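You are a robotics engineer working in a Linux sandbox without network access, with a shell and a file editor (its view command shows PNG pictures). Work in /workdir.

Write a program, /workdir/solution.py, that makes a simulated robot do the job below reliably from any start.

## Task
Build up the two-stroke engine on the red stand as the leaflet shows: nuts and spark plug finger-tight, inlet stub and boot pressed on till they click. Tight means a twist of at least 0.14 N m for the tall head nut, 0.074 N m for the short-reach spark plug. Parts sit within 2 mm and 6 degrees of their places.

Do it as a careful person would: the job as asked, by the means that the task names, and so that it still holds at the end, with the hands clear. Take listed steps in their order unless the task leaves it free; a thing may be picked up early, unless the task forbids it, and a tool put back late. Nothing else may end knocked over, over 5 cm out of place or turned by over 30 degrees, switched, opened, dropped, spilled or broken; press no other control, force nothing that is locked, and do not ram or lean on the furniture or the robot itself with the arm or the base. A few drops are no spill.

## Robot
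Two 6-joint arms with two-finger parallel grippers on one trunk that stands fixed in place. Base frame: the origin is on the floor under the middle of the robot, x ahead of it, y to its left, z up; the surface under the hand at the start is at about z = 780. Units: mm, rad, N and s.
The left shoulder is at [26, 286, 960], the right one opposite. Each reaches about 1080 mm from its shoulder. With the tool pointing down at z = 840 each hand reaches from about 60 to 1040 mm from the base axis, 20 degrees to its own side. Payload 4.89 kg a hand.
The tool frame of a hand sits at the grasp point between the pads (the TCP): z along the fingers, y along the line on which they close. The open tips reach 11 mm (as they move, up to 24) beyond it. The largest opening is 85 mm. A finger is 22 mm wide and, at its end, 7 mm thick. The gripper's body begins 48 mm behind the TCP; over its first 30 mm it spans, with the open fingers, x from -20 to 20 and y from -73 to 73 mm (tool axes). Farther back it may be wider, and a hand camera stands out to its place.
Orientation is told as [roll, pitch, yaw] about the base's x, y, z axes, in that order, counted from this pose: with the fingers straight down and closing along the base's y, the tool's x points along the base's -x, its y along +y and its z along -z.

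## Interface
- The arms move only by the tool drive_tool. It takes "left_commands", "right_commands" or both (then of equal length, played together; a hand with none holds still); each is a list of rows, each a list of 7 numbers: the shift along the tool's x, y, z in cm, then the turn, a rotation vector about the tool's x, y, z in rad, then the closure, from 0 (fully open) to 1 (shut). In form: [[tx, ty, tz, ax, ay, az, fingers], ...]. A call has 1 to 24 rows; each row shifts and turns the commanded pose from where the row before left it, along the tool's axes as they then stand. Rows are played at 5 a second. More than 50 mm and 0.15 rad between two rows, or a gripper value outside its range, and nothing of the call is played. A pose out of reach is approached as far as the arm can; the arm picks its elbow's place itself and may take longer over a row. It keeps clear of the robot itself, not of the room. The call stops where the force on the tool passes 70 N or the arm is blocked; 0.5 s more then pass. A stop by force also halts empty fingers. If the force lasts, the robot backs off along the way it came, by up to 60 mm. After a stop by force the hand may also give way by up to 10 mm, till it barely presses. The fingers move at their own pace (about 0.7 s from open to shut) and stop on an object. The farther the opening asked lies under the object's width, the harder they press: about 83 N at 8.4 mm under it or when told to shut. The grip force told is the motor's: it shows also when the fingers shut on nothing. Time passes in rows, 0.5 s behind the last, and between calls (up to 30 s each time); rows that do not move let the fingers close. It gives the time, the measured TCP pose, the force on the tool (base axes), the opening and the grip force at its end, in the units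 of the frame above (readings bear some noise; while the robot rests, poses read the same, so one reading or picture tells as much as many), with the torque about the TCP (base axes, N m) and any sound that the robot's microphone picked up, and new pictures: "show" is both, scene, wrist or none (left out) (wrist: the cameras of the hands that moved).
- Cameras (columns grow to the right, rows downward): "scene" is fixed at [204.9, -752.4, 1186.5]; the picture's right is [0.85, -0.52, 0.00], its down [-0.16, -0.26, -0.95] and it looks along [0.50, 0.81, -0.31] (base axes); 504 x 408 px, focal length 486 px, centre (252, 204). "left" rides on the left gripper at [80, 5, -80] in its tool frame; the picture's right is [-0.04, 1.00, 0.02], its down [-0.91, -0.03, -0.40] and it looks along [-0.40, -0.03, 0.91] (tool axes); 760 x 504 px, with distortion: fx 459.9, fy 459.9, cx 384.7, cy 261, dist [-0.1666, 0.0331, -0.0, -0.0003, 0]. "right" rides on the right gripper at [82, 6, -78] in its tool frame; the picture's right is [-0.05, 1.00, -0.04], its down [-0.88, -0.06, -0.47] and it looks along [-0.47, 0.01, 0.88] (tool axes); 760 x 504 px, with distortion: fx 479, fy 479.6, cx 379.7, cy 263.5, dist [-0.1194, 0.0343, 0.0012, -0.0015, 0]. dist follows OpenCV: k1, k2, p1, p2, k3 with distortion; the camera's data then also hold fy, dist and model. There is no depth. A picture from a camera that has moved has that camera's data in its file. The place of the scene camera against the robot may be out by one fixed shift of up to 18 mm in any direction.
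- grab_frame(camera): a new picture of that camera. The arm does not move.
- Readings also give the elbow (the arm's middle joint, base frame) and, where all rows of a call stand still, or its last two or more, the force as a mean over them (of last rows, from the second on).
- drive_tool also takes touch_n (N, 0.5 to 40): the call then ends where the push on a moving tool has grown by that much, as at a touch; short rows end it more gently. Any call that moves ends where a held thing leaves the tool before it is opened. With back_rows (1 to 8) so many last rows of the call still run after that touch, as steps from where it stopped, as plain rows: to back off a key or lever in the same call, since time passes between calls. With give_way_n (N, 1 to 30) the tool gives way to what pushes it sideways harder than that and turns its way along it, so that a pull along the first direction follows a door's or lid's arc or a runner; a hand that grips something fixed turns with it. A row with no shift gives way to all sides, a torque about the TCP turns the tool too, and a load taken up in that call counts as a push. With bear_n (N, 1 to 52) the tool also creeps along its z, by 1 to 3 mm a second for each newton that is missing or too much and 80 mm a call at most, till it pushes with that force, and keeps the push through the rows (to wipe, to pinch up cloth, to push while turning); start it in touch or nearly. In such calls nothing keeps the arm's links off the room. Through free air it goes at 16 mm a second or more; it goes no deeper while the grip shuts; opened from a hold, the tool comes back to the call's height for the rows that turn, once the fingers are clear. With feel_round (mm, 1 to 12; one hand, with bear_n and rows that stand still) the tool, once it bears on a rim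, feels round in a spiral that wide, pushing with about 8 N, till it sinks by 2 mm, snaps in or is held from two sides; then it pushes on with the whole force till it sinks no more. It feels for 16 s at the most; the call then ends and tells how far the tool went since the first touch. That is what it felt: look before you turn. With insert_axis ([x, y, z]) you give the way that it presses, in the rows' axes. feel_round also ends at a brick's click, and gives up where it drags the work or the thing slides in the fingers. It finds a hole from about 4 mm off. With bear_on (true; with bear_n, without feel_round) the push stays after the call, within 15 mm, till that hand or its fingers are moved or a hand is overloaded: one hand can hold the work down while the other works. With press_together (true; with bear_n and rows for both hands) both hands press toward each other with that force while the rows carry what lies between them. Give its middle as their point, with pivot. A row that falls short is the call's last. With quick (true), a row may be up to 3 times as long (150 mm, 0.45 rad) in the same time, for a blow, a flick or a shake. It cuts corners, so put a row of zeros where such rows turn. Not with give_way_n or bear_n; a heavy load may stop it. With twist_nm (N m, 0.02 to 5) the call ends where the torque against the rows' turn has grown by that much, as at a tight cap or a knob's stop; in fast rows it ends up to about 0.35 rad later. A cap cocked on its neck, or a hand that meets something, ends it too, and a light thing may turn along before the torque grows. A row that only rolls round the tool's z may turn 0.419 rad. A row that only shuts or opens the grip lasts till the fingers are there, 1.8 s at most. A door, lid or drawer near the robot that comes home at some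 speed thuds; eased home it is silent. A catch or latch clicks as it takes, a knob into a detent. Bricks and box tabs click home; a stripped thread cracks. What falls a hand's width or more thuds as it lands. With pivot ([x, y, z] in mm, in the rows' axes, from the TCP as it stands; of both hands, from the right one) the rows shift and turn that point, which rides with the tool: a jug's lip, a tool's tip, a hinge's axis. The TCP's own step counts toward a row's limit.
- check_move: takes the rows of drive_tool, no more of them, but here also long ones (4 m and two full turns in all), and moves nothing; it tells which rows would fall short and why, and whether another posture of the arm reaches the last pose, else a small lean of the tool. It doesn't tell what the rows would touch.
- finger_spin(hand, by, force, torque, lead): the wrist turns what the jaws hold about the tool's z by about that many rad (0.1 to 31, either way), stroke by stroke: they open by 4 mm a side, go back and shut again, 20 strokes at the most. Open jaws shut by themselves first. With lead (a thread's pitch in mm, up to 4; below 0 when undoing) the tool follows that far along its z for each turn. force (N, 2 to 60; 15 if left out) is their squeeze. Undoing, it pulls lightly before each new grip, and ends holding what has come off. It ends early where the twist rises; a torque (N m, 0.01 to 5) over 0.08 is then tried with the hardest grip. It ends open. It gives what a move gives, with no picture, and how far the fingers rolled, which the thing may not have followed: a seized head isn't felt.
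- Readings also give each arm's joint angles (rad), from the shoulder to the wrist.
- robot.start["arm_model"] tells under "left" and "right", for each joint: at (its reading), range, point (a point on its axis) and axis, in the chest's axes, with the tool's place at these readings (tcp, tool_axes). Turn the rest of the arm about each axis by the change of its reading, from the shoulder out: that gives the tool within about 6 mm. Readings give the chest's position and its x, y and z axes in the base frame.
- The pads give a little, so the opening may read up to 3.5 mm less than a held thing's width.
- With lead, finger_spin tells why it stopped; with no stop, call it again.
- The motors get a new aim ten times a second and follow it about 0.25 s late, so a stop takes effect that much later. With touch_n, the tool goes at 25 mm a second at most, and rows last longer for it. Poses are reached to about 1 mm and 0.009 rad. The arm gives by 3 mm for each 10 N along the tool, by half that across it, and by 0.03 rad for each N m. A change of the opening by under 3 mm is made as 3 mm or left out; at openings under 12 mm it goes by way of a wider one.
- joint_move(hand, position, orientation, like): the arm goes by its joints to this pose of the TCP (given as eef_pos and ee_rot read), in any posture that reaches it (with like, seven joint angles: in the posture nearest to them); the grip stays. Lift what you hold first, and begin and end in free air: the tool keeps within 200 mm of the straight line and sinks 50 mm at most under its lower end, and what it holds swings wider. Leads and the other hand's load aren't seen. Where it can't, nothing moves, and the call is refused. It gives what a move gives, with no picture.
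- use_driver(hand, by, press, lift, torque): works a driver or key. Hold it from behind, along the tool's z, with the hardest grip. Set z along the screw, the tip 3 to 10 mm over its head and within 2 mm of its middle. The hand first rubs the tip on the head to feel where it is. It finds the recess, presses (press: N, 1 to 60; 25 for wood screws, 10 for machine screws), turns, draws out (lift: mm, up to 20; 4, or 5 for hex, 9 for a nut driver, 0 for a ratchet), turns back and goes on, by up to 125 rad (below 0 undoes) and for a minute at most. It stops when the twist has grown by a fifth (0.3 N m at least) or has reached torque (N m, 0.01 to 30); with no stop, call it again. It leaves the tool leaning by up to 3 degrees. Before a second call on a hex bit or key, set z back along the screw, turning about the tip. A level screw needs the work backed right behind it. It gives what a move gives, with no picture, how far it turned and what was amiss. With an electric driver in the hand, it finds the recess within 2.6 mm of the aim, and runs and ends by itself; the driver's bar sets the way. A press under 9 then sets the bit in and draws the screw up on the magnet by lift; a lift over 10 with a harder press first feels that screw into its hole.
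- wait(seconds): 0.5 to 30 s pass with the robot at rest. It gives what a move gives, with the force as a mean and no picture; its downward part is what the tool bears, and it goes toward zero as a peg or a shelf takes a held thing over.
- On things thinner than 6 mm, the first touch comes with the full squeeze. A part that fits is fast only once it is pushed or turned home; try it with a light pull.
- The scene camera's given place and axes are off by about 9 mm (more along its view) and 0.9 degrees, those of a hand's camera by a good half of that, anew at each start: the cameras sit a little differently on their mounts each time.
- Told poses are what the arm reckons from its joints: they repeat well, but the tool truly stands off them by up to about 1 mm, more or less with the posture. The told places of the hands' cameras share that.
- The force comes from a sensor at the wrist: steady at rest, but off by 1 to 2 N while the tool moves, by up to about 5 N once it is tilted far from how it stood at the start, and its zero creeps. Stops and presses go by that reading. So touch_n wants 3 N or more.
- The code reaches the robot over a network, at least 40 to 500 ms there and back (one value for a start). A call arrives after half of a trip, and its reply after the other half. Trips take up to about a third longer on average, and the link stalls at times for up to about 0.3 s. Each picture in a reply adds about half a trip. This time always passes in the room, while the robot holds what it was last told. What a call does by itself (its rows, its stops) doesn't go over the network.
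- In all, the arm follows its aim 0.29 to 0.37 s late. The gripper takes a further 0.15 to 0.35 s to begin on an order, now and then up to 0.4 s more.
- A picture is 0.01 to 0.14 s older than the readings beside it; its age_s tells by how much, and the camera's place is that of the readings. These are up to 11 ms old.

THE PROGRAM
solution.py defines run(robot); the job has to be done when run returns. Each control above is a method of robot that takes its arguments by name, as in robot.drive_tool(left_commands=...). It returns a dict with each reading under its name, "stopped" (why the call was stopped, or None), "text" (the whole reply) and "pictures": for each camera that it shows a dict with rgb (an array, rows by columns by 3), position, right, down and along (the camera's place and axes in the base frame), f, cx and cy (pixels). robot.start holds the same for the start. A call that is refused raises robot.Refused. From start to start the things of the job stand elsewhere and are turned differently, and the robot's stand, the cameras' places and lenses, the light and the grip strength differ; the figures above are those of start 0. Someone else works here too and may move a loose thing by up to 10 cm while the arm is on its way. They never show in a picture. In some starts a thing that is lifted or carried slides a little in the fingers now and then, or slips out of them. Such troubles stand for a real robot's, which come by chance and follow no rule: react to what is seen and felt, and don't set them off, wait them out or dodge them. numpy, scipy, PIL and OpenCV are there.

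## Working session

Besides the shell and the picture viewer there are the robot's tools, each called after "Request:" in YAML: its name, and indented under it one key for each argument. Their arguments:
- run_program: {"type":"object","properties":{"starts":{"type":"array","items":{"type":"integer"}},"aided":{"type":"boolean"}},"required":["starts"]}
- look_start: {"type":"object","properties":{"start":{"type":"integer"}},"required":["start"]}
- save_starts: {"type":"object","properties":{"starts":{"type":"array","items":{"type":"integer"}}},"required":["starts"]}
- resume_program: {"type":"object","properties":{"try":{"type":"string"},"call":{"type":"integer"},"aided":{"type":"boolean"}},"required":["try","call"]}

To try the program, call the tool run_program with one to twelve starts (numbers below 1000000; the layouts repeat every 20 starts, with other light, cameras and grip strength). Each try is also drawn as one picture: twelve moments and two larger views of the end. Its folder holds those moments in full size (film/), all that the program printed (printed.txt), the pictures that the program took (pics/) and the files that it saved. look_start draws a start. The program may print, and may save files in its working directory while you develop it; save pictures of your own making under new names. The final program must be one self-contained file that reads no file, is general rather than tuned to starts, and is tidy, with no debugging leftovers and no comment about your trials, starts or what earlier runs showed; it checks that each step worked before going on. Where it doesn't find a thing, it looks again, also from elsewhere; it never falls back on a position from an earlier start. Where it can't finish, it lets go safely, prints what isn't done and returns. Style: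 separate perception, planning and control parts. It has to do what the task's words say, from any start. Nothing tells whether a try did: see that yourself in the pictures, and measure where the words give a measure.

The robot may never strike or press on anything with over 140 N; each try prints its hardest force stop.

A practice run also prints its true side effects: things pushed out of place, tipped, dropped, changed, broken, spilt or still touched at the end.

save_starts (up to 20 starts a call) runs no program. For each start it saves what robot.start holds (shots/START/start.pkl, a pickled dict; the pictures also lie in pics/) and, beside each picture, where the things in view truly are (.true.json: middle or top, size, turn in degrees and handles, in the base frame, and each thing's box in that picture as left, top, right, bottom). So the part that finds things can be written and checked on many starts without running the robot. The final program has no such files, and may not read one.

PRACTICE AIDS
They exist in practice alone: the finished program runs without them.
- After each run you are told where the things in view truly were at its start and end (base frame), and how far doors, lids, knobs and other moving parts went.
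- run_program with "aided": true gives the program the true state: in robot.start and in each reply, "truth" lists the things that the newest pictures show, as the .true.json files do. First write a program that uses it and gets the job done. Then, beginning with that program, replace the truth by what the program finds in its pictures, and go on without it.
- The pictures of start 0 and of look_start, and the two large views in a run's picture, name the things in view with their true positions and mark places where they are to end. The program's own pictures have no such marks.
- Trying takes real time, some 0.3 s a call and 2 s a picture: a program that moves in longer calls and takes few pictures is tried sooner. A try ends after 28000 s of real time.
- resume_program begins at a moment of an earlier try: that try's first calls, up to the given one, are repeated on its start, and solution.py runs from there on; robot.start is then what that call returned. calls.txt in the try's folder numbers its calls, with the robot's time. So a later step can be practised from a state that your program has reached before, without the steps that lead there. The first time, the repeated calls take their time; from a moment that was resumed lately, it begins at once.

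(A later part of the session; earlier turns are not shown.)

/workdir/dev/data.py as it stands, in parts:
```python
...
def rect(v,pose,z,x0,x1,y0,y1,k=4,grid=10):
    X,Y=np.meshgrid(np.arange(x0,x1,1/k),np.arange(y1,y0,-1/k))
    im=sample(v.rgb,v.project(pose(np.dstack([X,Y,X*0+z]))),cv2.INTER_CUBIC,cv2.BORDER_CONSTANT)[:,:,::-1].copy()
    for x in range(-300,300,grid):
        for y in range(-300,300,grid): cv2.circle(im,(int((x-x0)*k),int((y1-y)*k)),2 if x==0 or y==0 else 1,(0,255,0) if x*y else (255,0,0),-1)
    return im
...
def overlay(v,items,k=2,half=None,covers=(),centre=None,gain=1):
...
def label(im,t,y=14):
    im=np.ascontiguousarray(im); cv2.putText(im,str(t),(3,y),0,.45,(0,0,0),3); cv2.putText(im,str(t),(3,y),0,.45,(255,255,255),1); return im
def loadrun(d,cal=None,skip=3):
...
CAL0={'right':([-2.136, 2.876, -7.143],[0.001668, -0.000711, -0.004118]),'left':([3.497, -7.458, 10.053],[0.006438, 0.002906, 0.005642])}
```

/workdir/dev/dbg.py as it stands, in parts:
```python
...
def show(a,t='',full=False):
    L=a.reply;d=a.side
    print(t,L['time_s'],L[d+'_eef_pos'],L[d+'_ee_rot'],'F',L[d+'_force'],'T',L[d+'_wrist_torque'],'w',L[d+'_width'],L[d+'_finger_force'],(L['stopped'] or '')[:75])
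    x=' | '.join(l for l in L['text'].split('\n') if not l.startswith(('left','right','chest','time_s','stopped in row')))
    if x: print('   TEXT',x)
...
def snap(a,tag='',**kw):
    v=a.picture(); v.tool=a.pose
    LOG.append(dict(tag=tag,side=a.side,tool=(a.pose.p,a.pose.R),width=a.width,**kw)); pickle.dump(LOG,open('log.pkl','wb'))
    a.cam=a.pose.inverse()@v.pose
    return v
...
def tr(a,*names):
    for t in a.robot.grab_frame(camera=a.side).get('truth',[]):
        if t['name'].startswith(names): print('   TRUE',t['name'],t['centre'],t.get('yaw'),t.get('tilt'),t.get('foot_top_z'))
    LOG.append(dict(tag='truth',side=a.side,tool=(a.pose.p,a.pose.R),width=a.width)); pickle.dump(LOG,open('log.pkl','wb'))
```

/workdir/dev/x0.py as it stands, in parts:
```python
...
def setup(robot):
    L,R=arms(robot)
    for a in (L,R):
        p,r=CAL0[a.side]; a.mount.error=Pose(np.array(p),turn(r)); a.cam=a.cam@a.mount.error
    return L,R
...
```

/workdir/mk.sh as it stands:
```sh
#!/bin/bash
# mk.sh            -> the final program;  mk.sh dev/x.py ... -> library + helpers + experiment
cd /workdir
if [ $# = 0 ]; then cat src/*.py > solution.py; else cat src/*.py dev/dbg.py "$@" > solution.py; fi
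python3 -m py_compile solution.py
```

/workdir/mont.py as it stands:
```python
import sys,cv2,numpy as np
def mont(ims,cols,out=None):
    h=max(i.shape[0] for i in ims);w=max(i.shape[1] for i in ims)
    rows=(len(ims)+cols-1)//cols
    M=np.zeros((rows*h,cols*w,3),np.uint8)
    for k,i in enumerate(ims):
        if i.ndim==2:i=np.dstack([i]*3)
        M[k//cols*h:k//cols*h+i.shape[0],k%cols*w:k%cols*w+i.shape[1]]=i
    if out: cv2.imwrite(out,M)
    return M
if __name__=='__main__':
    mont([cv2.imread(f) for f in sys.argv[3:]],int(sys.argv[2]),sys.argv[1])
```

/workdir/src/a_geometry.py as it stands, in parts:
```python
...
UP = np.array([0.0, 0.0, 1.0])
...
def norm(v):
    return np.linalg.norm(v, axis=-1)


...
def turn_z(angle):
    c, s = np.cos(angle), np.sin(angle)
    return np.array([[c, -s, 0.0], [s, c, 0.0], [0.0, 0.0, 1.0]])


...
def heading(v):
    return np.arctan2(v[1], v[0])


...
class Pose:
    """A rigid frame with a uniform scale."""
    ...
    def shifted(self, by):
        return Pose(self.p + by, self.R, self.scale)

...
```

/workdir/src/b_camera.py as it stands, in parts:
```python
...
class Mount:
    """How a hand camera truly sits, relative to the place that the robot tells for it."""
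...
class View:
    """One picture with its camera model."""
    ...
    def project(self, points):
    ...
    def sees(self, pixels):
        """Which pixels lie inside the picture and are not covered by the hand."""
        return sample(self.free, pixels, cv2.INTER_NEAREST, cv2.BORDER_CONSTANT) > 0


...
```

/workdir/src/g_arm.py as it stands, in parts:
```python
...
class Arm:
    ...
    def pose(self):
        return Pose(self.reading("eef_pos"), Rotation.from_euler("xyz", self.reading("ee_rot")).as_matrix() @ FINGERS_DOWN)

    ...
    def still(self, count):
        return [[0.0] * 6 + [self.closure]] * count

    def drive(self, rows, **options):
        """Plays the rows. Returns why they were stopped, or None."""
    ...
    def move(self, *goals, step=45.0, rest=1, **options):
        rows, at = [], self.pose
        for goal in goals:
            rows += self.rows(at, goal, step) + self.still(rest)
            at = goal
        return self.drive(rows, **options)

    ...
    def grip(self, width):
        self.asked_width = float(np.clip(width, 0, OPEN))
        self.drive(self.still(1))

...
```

View /workdir/v/a.png

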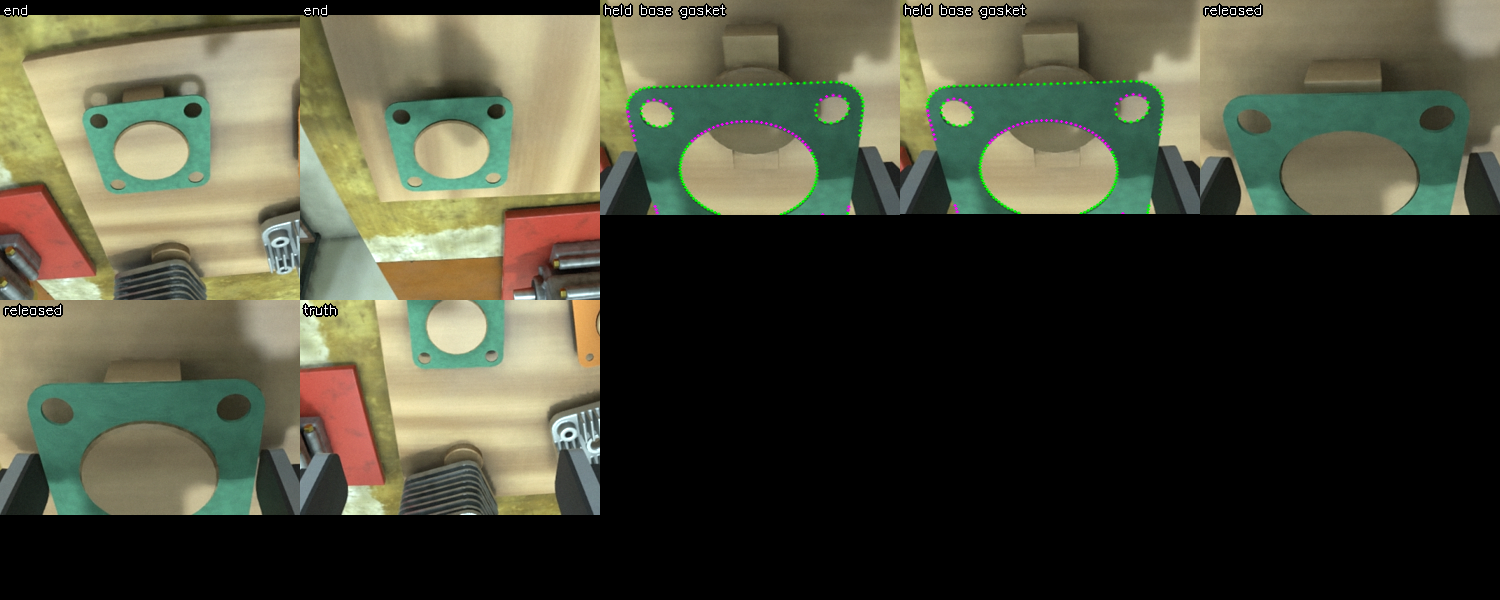

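```bash
cd /workdir
grep -n " 20[0-9]\.[0-9] s" runs/017_start0/calls.txt | head -3
cat > dev/x2.py <<'E'
def run(robot):
    L,R=setup(robot)
    for w in (66,60,50,40):
        L.grip(w); L.drive(L.still(5)); show(L,'w'); snap(L,'w')
    L.move(L.pose.shifted(-UP*20),step=10); L.grip(80); L.move(L.pose.shifted(UP*150),step=20); tr(L,'green')
E
./mk.sh dev/x0.py dev/x2.py
```

```text
137:137 200.4 s drive_tool
138:138 200.4 s grab_frame
139:139 206.0 s drive_tool
```

Request:
resume_program:
  try: "017_start0"
  call: 138
  aided: true

```text
start 0: the program ran to its end; ended at 218 s after 17 calls; force stops 0; side effects: none; picture: runs/018_start0/film.png
truly, at the start (base frame, mm): reed valve block middle [718.0, -296.0, 807.0], turned 49.0 degrees; green base gasket middle [505.0, 196.0, 805.0], turned -84.0 degrees; finned cylinder barrel middle [694.0, 203.0, 827.0], turned 115.0 degrees; copper head gasket middle [492.0, 323.0, 805.0], turned -73.0 degrees; cylinder head middle [610.0, 332.0, 812.0], turned -160.0 degrees; hollow dowel middle [523.0, -208.0, 795.0], turned -127.0 degrees; head washer middle [541.0, -138.0, 798.0], turned 108.0 degrees; hollow dowel middle [731.0, -113.0, 795.0], turned -176.0 degrees; head washer middle [544.0, -180.0, 798.0], turned 67.0 degrees; head washer middle [547.0, -222.0, 798.0], turned 98.0 degrees; head washer middle [549.0, -262.0, 798.0], turned 91.0 degrees; rubber inlet stub middle [614.0, -338.0, 795.0], turned 27.0 degrees; tall head nut middle [668.0, -314.0, 794.0], turned -6.0 degrees; tall head nut middle [607.0, -119.0, 795.0], turned -170.0 degrees; tall head nut middle [754.0, -249.0, 795.0], turned -152.0 degrees; tall head nut middle [665.0, -173.0, 795.0], turned -114.0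 degrees
truly, at the end (base frame, mm): reed valve block middle [647.0, -36.0, 851.0], turned 98.0 degrees; green base gasket middle [505.0, 196.0, 807.0], turned -83.0 degrees; finned cylinder barrel middle [694.0, 204.0, 827.0], turned 115.0 degrees; copper head gasket middle [492.0, 323.0, 805.0], turned -73.0 degrees; cylinder head middle [610.0, 332.0, 812.0], turned -160.0 degrees; hollow dowel middle [607.0, 56.0, 871.0], turned 155.0 degrees; head washer middle [538.0, -140.0, 798.0], turned 108.0 degrees; head washer middle [541.0, -182.0, 798.0], turned 68.0 degrees; head washer middle [545.0, -224.0, 798.0], turned 99.0 degrees; head washer middle [547.0, -264.0, 798.0], turned 91.0 degrees; rubber inlet stub middle [647.0, -36.0, 874.0], turned 35.0 degrees; tall head nut middle [665.0, -316.0, 794.0], turned -5.0 degrees; tall head nut middle [604.0, -121.0, 795.0], turned -169.0 degrees; tall head nut middle [751.0, -250.0, 795.0], turned -152.0 degrees; tall head nut middle [662.0, -175.0, 795.0], turned -114.0 degrees; short-reach spark plug middle [553.0, -324.0, 798.0], turned 48.0 degrees
w 203.4 [504.6, 195.2, 856.5] [0.0, 0.002, 0.101] F [-0.5, -0.1, -0.2] T [0.03, -0.07, -0.02] w 66.0 3.8 
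w 206.5 [504.6, 195.2, 856.5] [0.0, 0.002, 0.101] F [-0.6, 0.2, -0.1] T [-0.03, -0.07, -0.02] w 59.5 3.2 
w 209.6 [504.6, 195.2, 856.5] [0.0, 0.002, 0.101] F [-0.5, 0.0, 0.0] T [0.0, -0.07, -0.03] w 50.4 3.7 
w 212.9 [504.6, 195.2, 856.5] [0.0, 0.002, 0.101] F [-0.5, 0.0, -0.2] T [0.0, -0.06, -0.02] w 38.5 4.9 
   TRUE green base gasket [505.0, 196.0, 807.0] -83.0 9 [800.0, 814.0]
```

```bash
cd /workdir
cd dev; cat > t4.py <<'E'
from data import *
ims=[]
g,c=np.array([505,195.6,780.]),np.array([492,323,780.])
F=Pose(g,turn_z(heading(g-c)),.945)
V=[v for v in loadrun('010_start0',CAL0)+loadrun('011_start0',CAL0) if v.side=='left']
for tag in ('loc head','held head','held head gasket'):
    for v in [v for v in V if v.tag==tag][:2 if tag=='loc head' else 1]: ims.append(label(rect(v,F,24,-210,80,-70,220,1.3,20),tag))
for s in (0,3,7,12):
    st=pickle.load(open(f'/workdir/shots/{s}/start.pkl','rb')); v=View(st['pictures']['scene'],Mount())
    side=min(('left','right'),key=lambda k:norm(np.array(st[k+'_eef_pos'])-v.pose.p)+1e4*(not v.sees(v.project(np.array([st['pictures'][k]['position']])+[0,0,30]))[0]))
    cam=View(st['pictures'][side],Mount()).pose; d=norm(cam.p-v.pose.p); k=d/v.focal[0]*1.3
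    im=overlay(v,[],k,188,centre=cam.p,gain=1.8); cv2.circle(im,(188,188),39,(0,255,0)); ims.append(im)
mont(ims,4,'/workdir/v/a.png')
E
python3 t4.py
```

```text
(no output)
```

View /workdir/v/a.png

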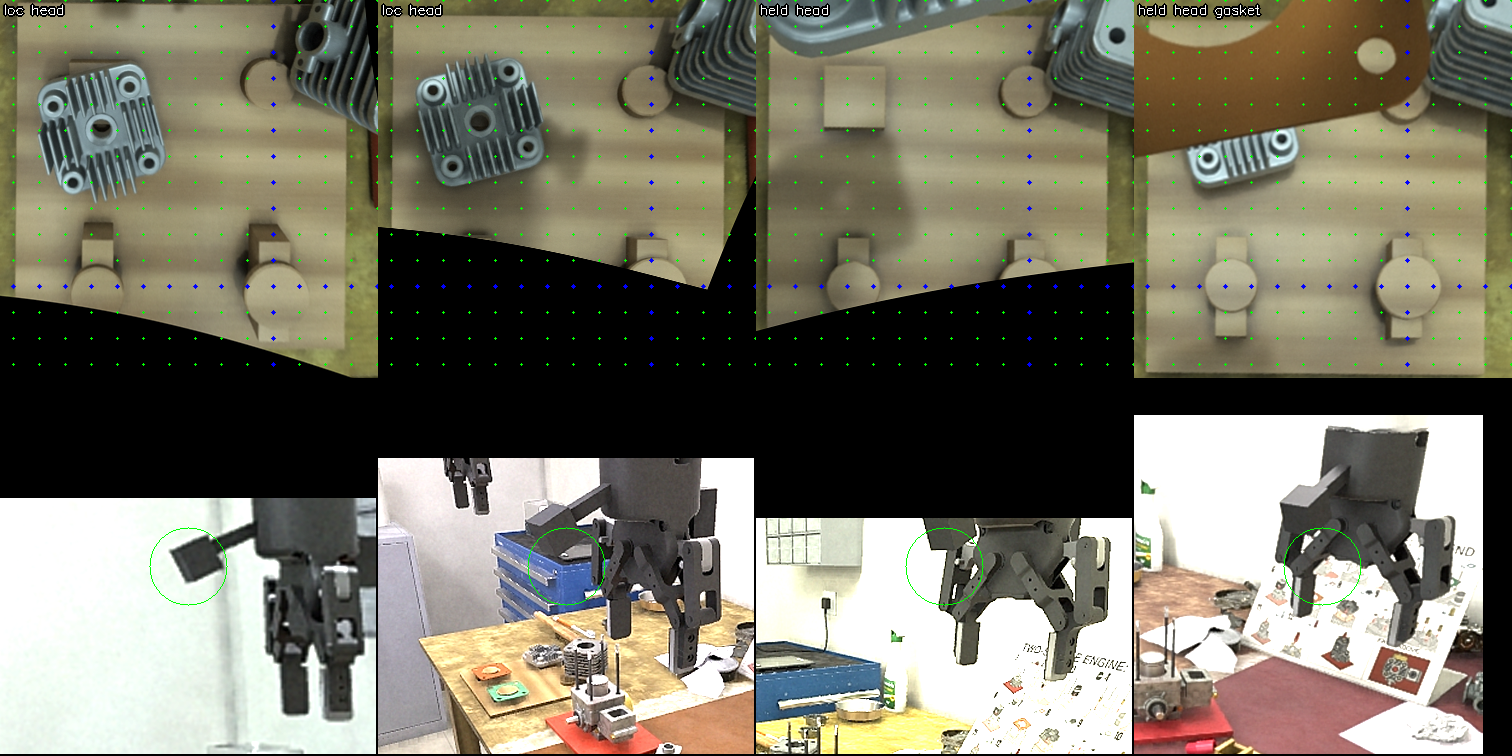

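```bash
cd /workdir && ls && wc -l src/* dev/*.py && cat mk.sh
```

```text
__pycache__
dev
mk.sh
mont.py
pics
runs
shots
solution.py
src
start0
tab.py
tab2.py
v
  107 src/a_geometry.py
  153 src/b_camera.py
  215 src/c_shapes.py
   78 src/d_fit.py
   37 src/e_search.py
   44 src/f_plan.py
   73 src/g_arm.py
   44 dev/base.py
   13 dev/cam.py
   60 dev/data.py
   35 dev/dbg.py
   20 dev/e1.py
   31 dev/e2.py
   36 dev/e3.py
   13 dev/t1.py
   32 dev/t2.py
    9 dev/t3.py
   13 dev/t4.py
   13 dev/t_cal.py
   19 dev/t_fing.py
   77 dev/x0.py
   27 dev/x1.py
    5 dev/x2.py
 1154 total
#!/bin/bash
# mk.sh            -> the final program;  mk.sh dev/x.py ... -> library + helpers + experiment
cd /workdir
if [ $# = 0 ]; then cat src/*.py > solution.py; else cat src/*.py dev/dbg.py "$@" > solution.py; fi
python3 -m py_compile solution.py
```

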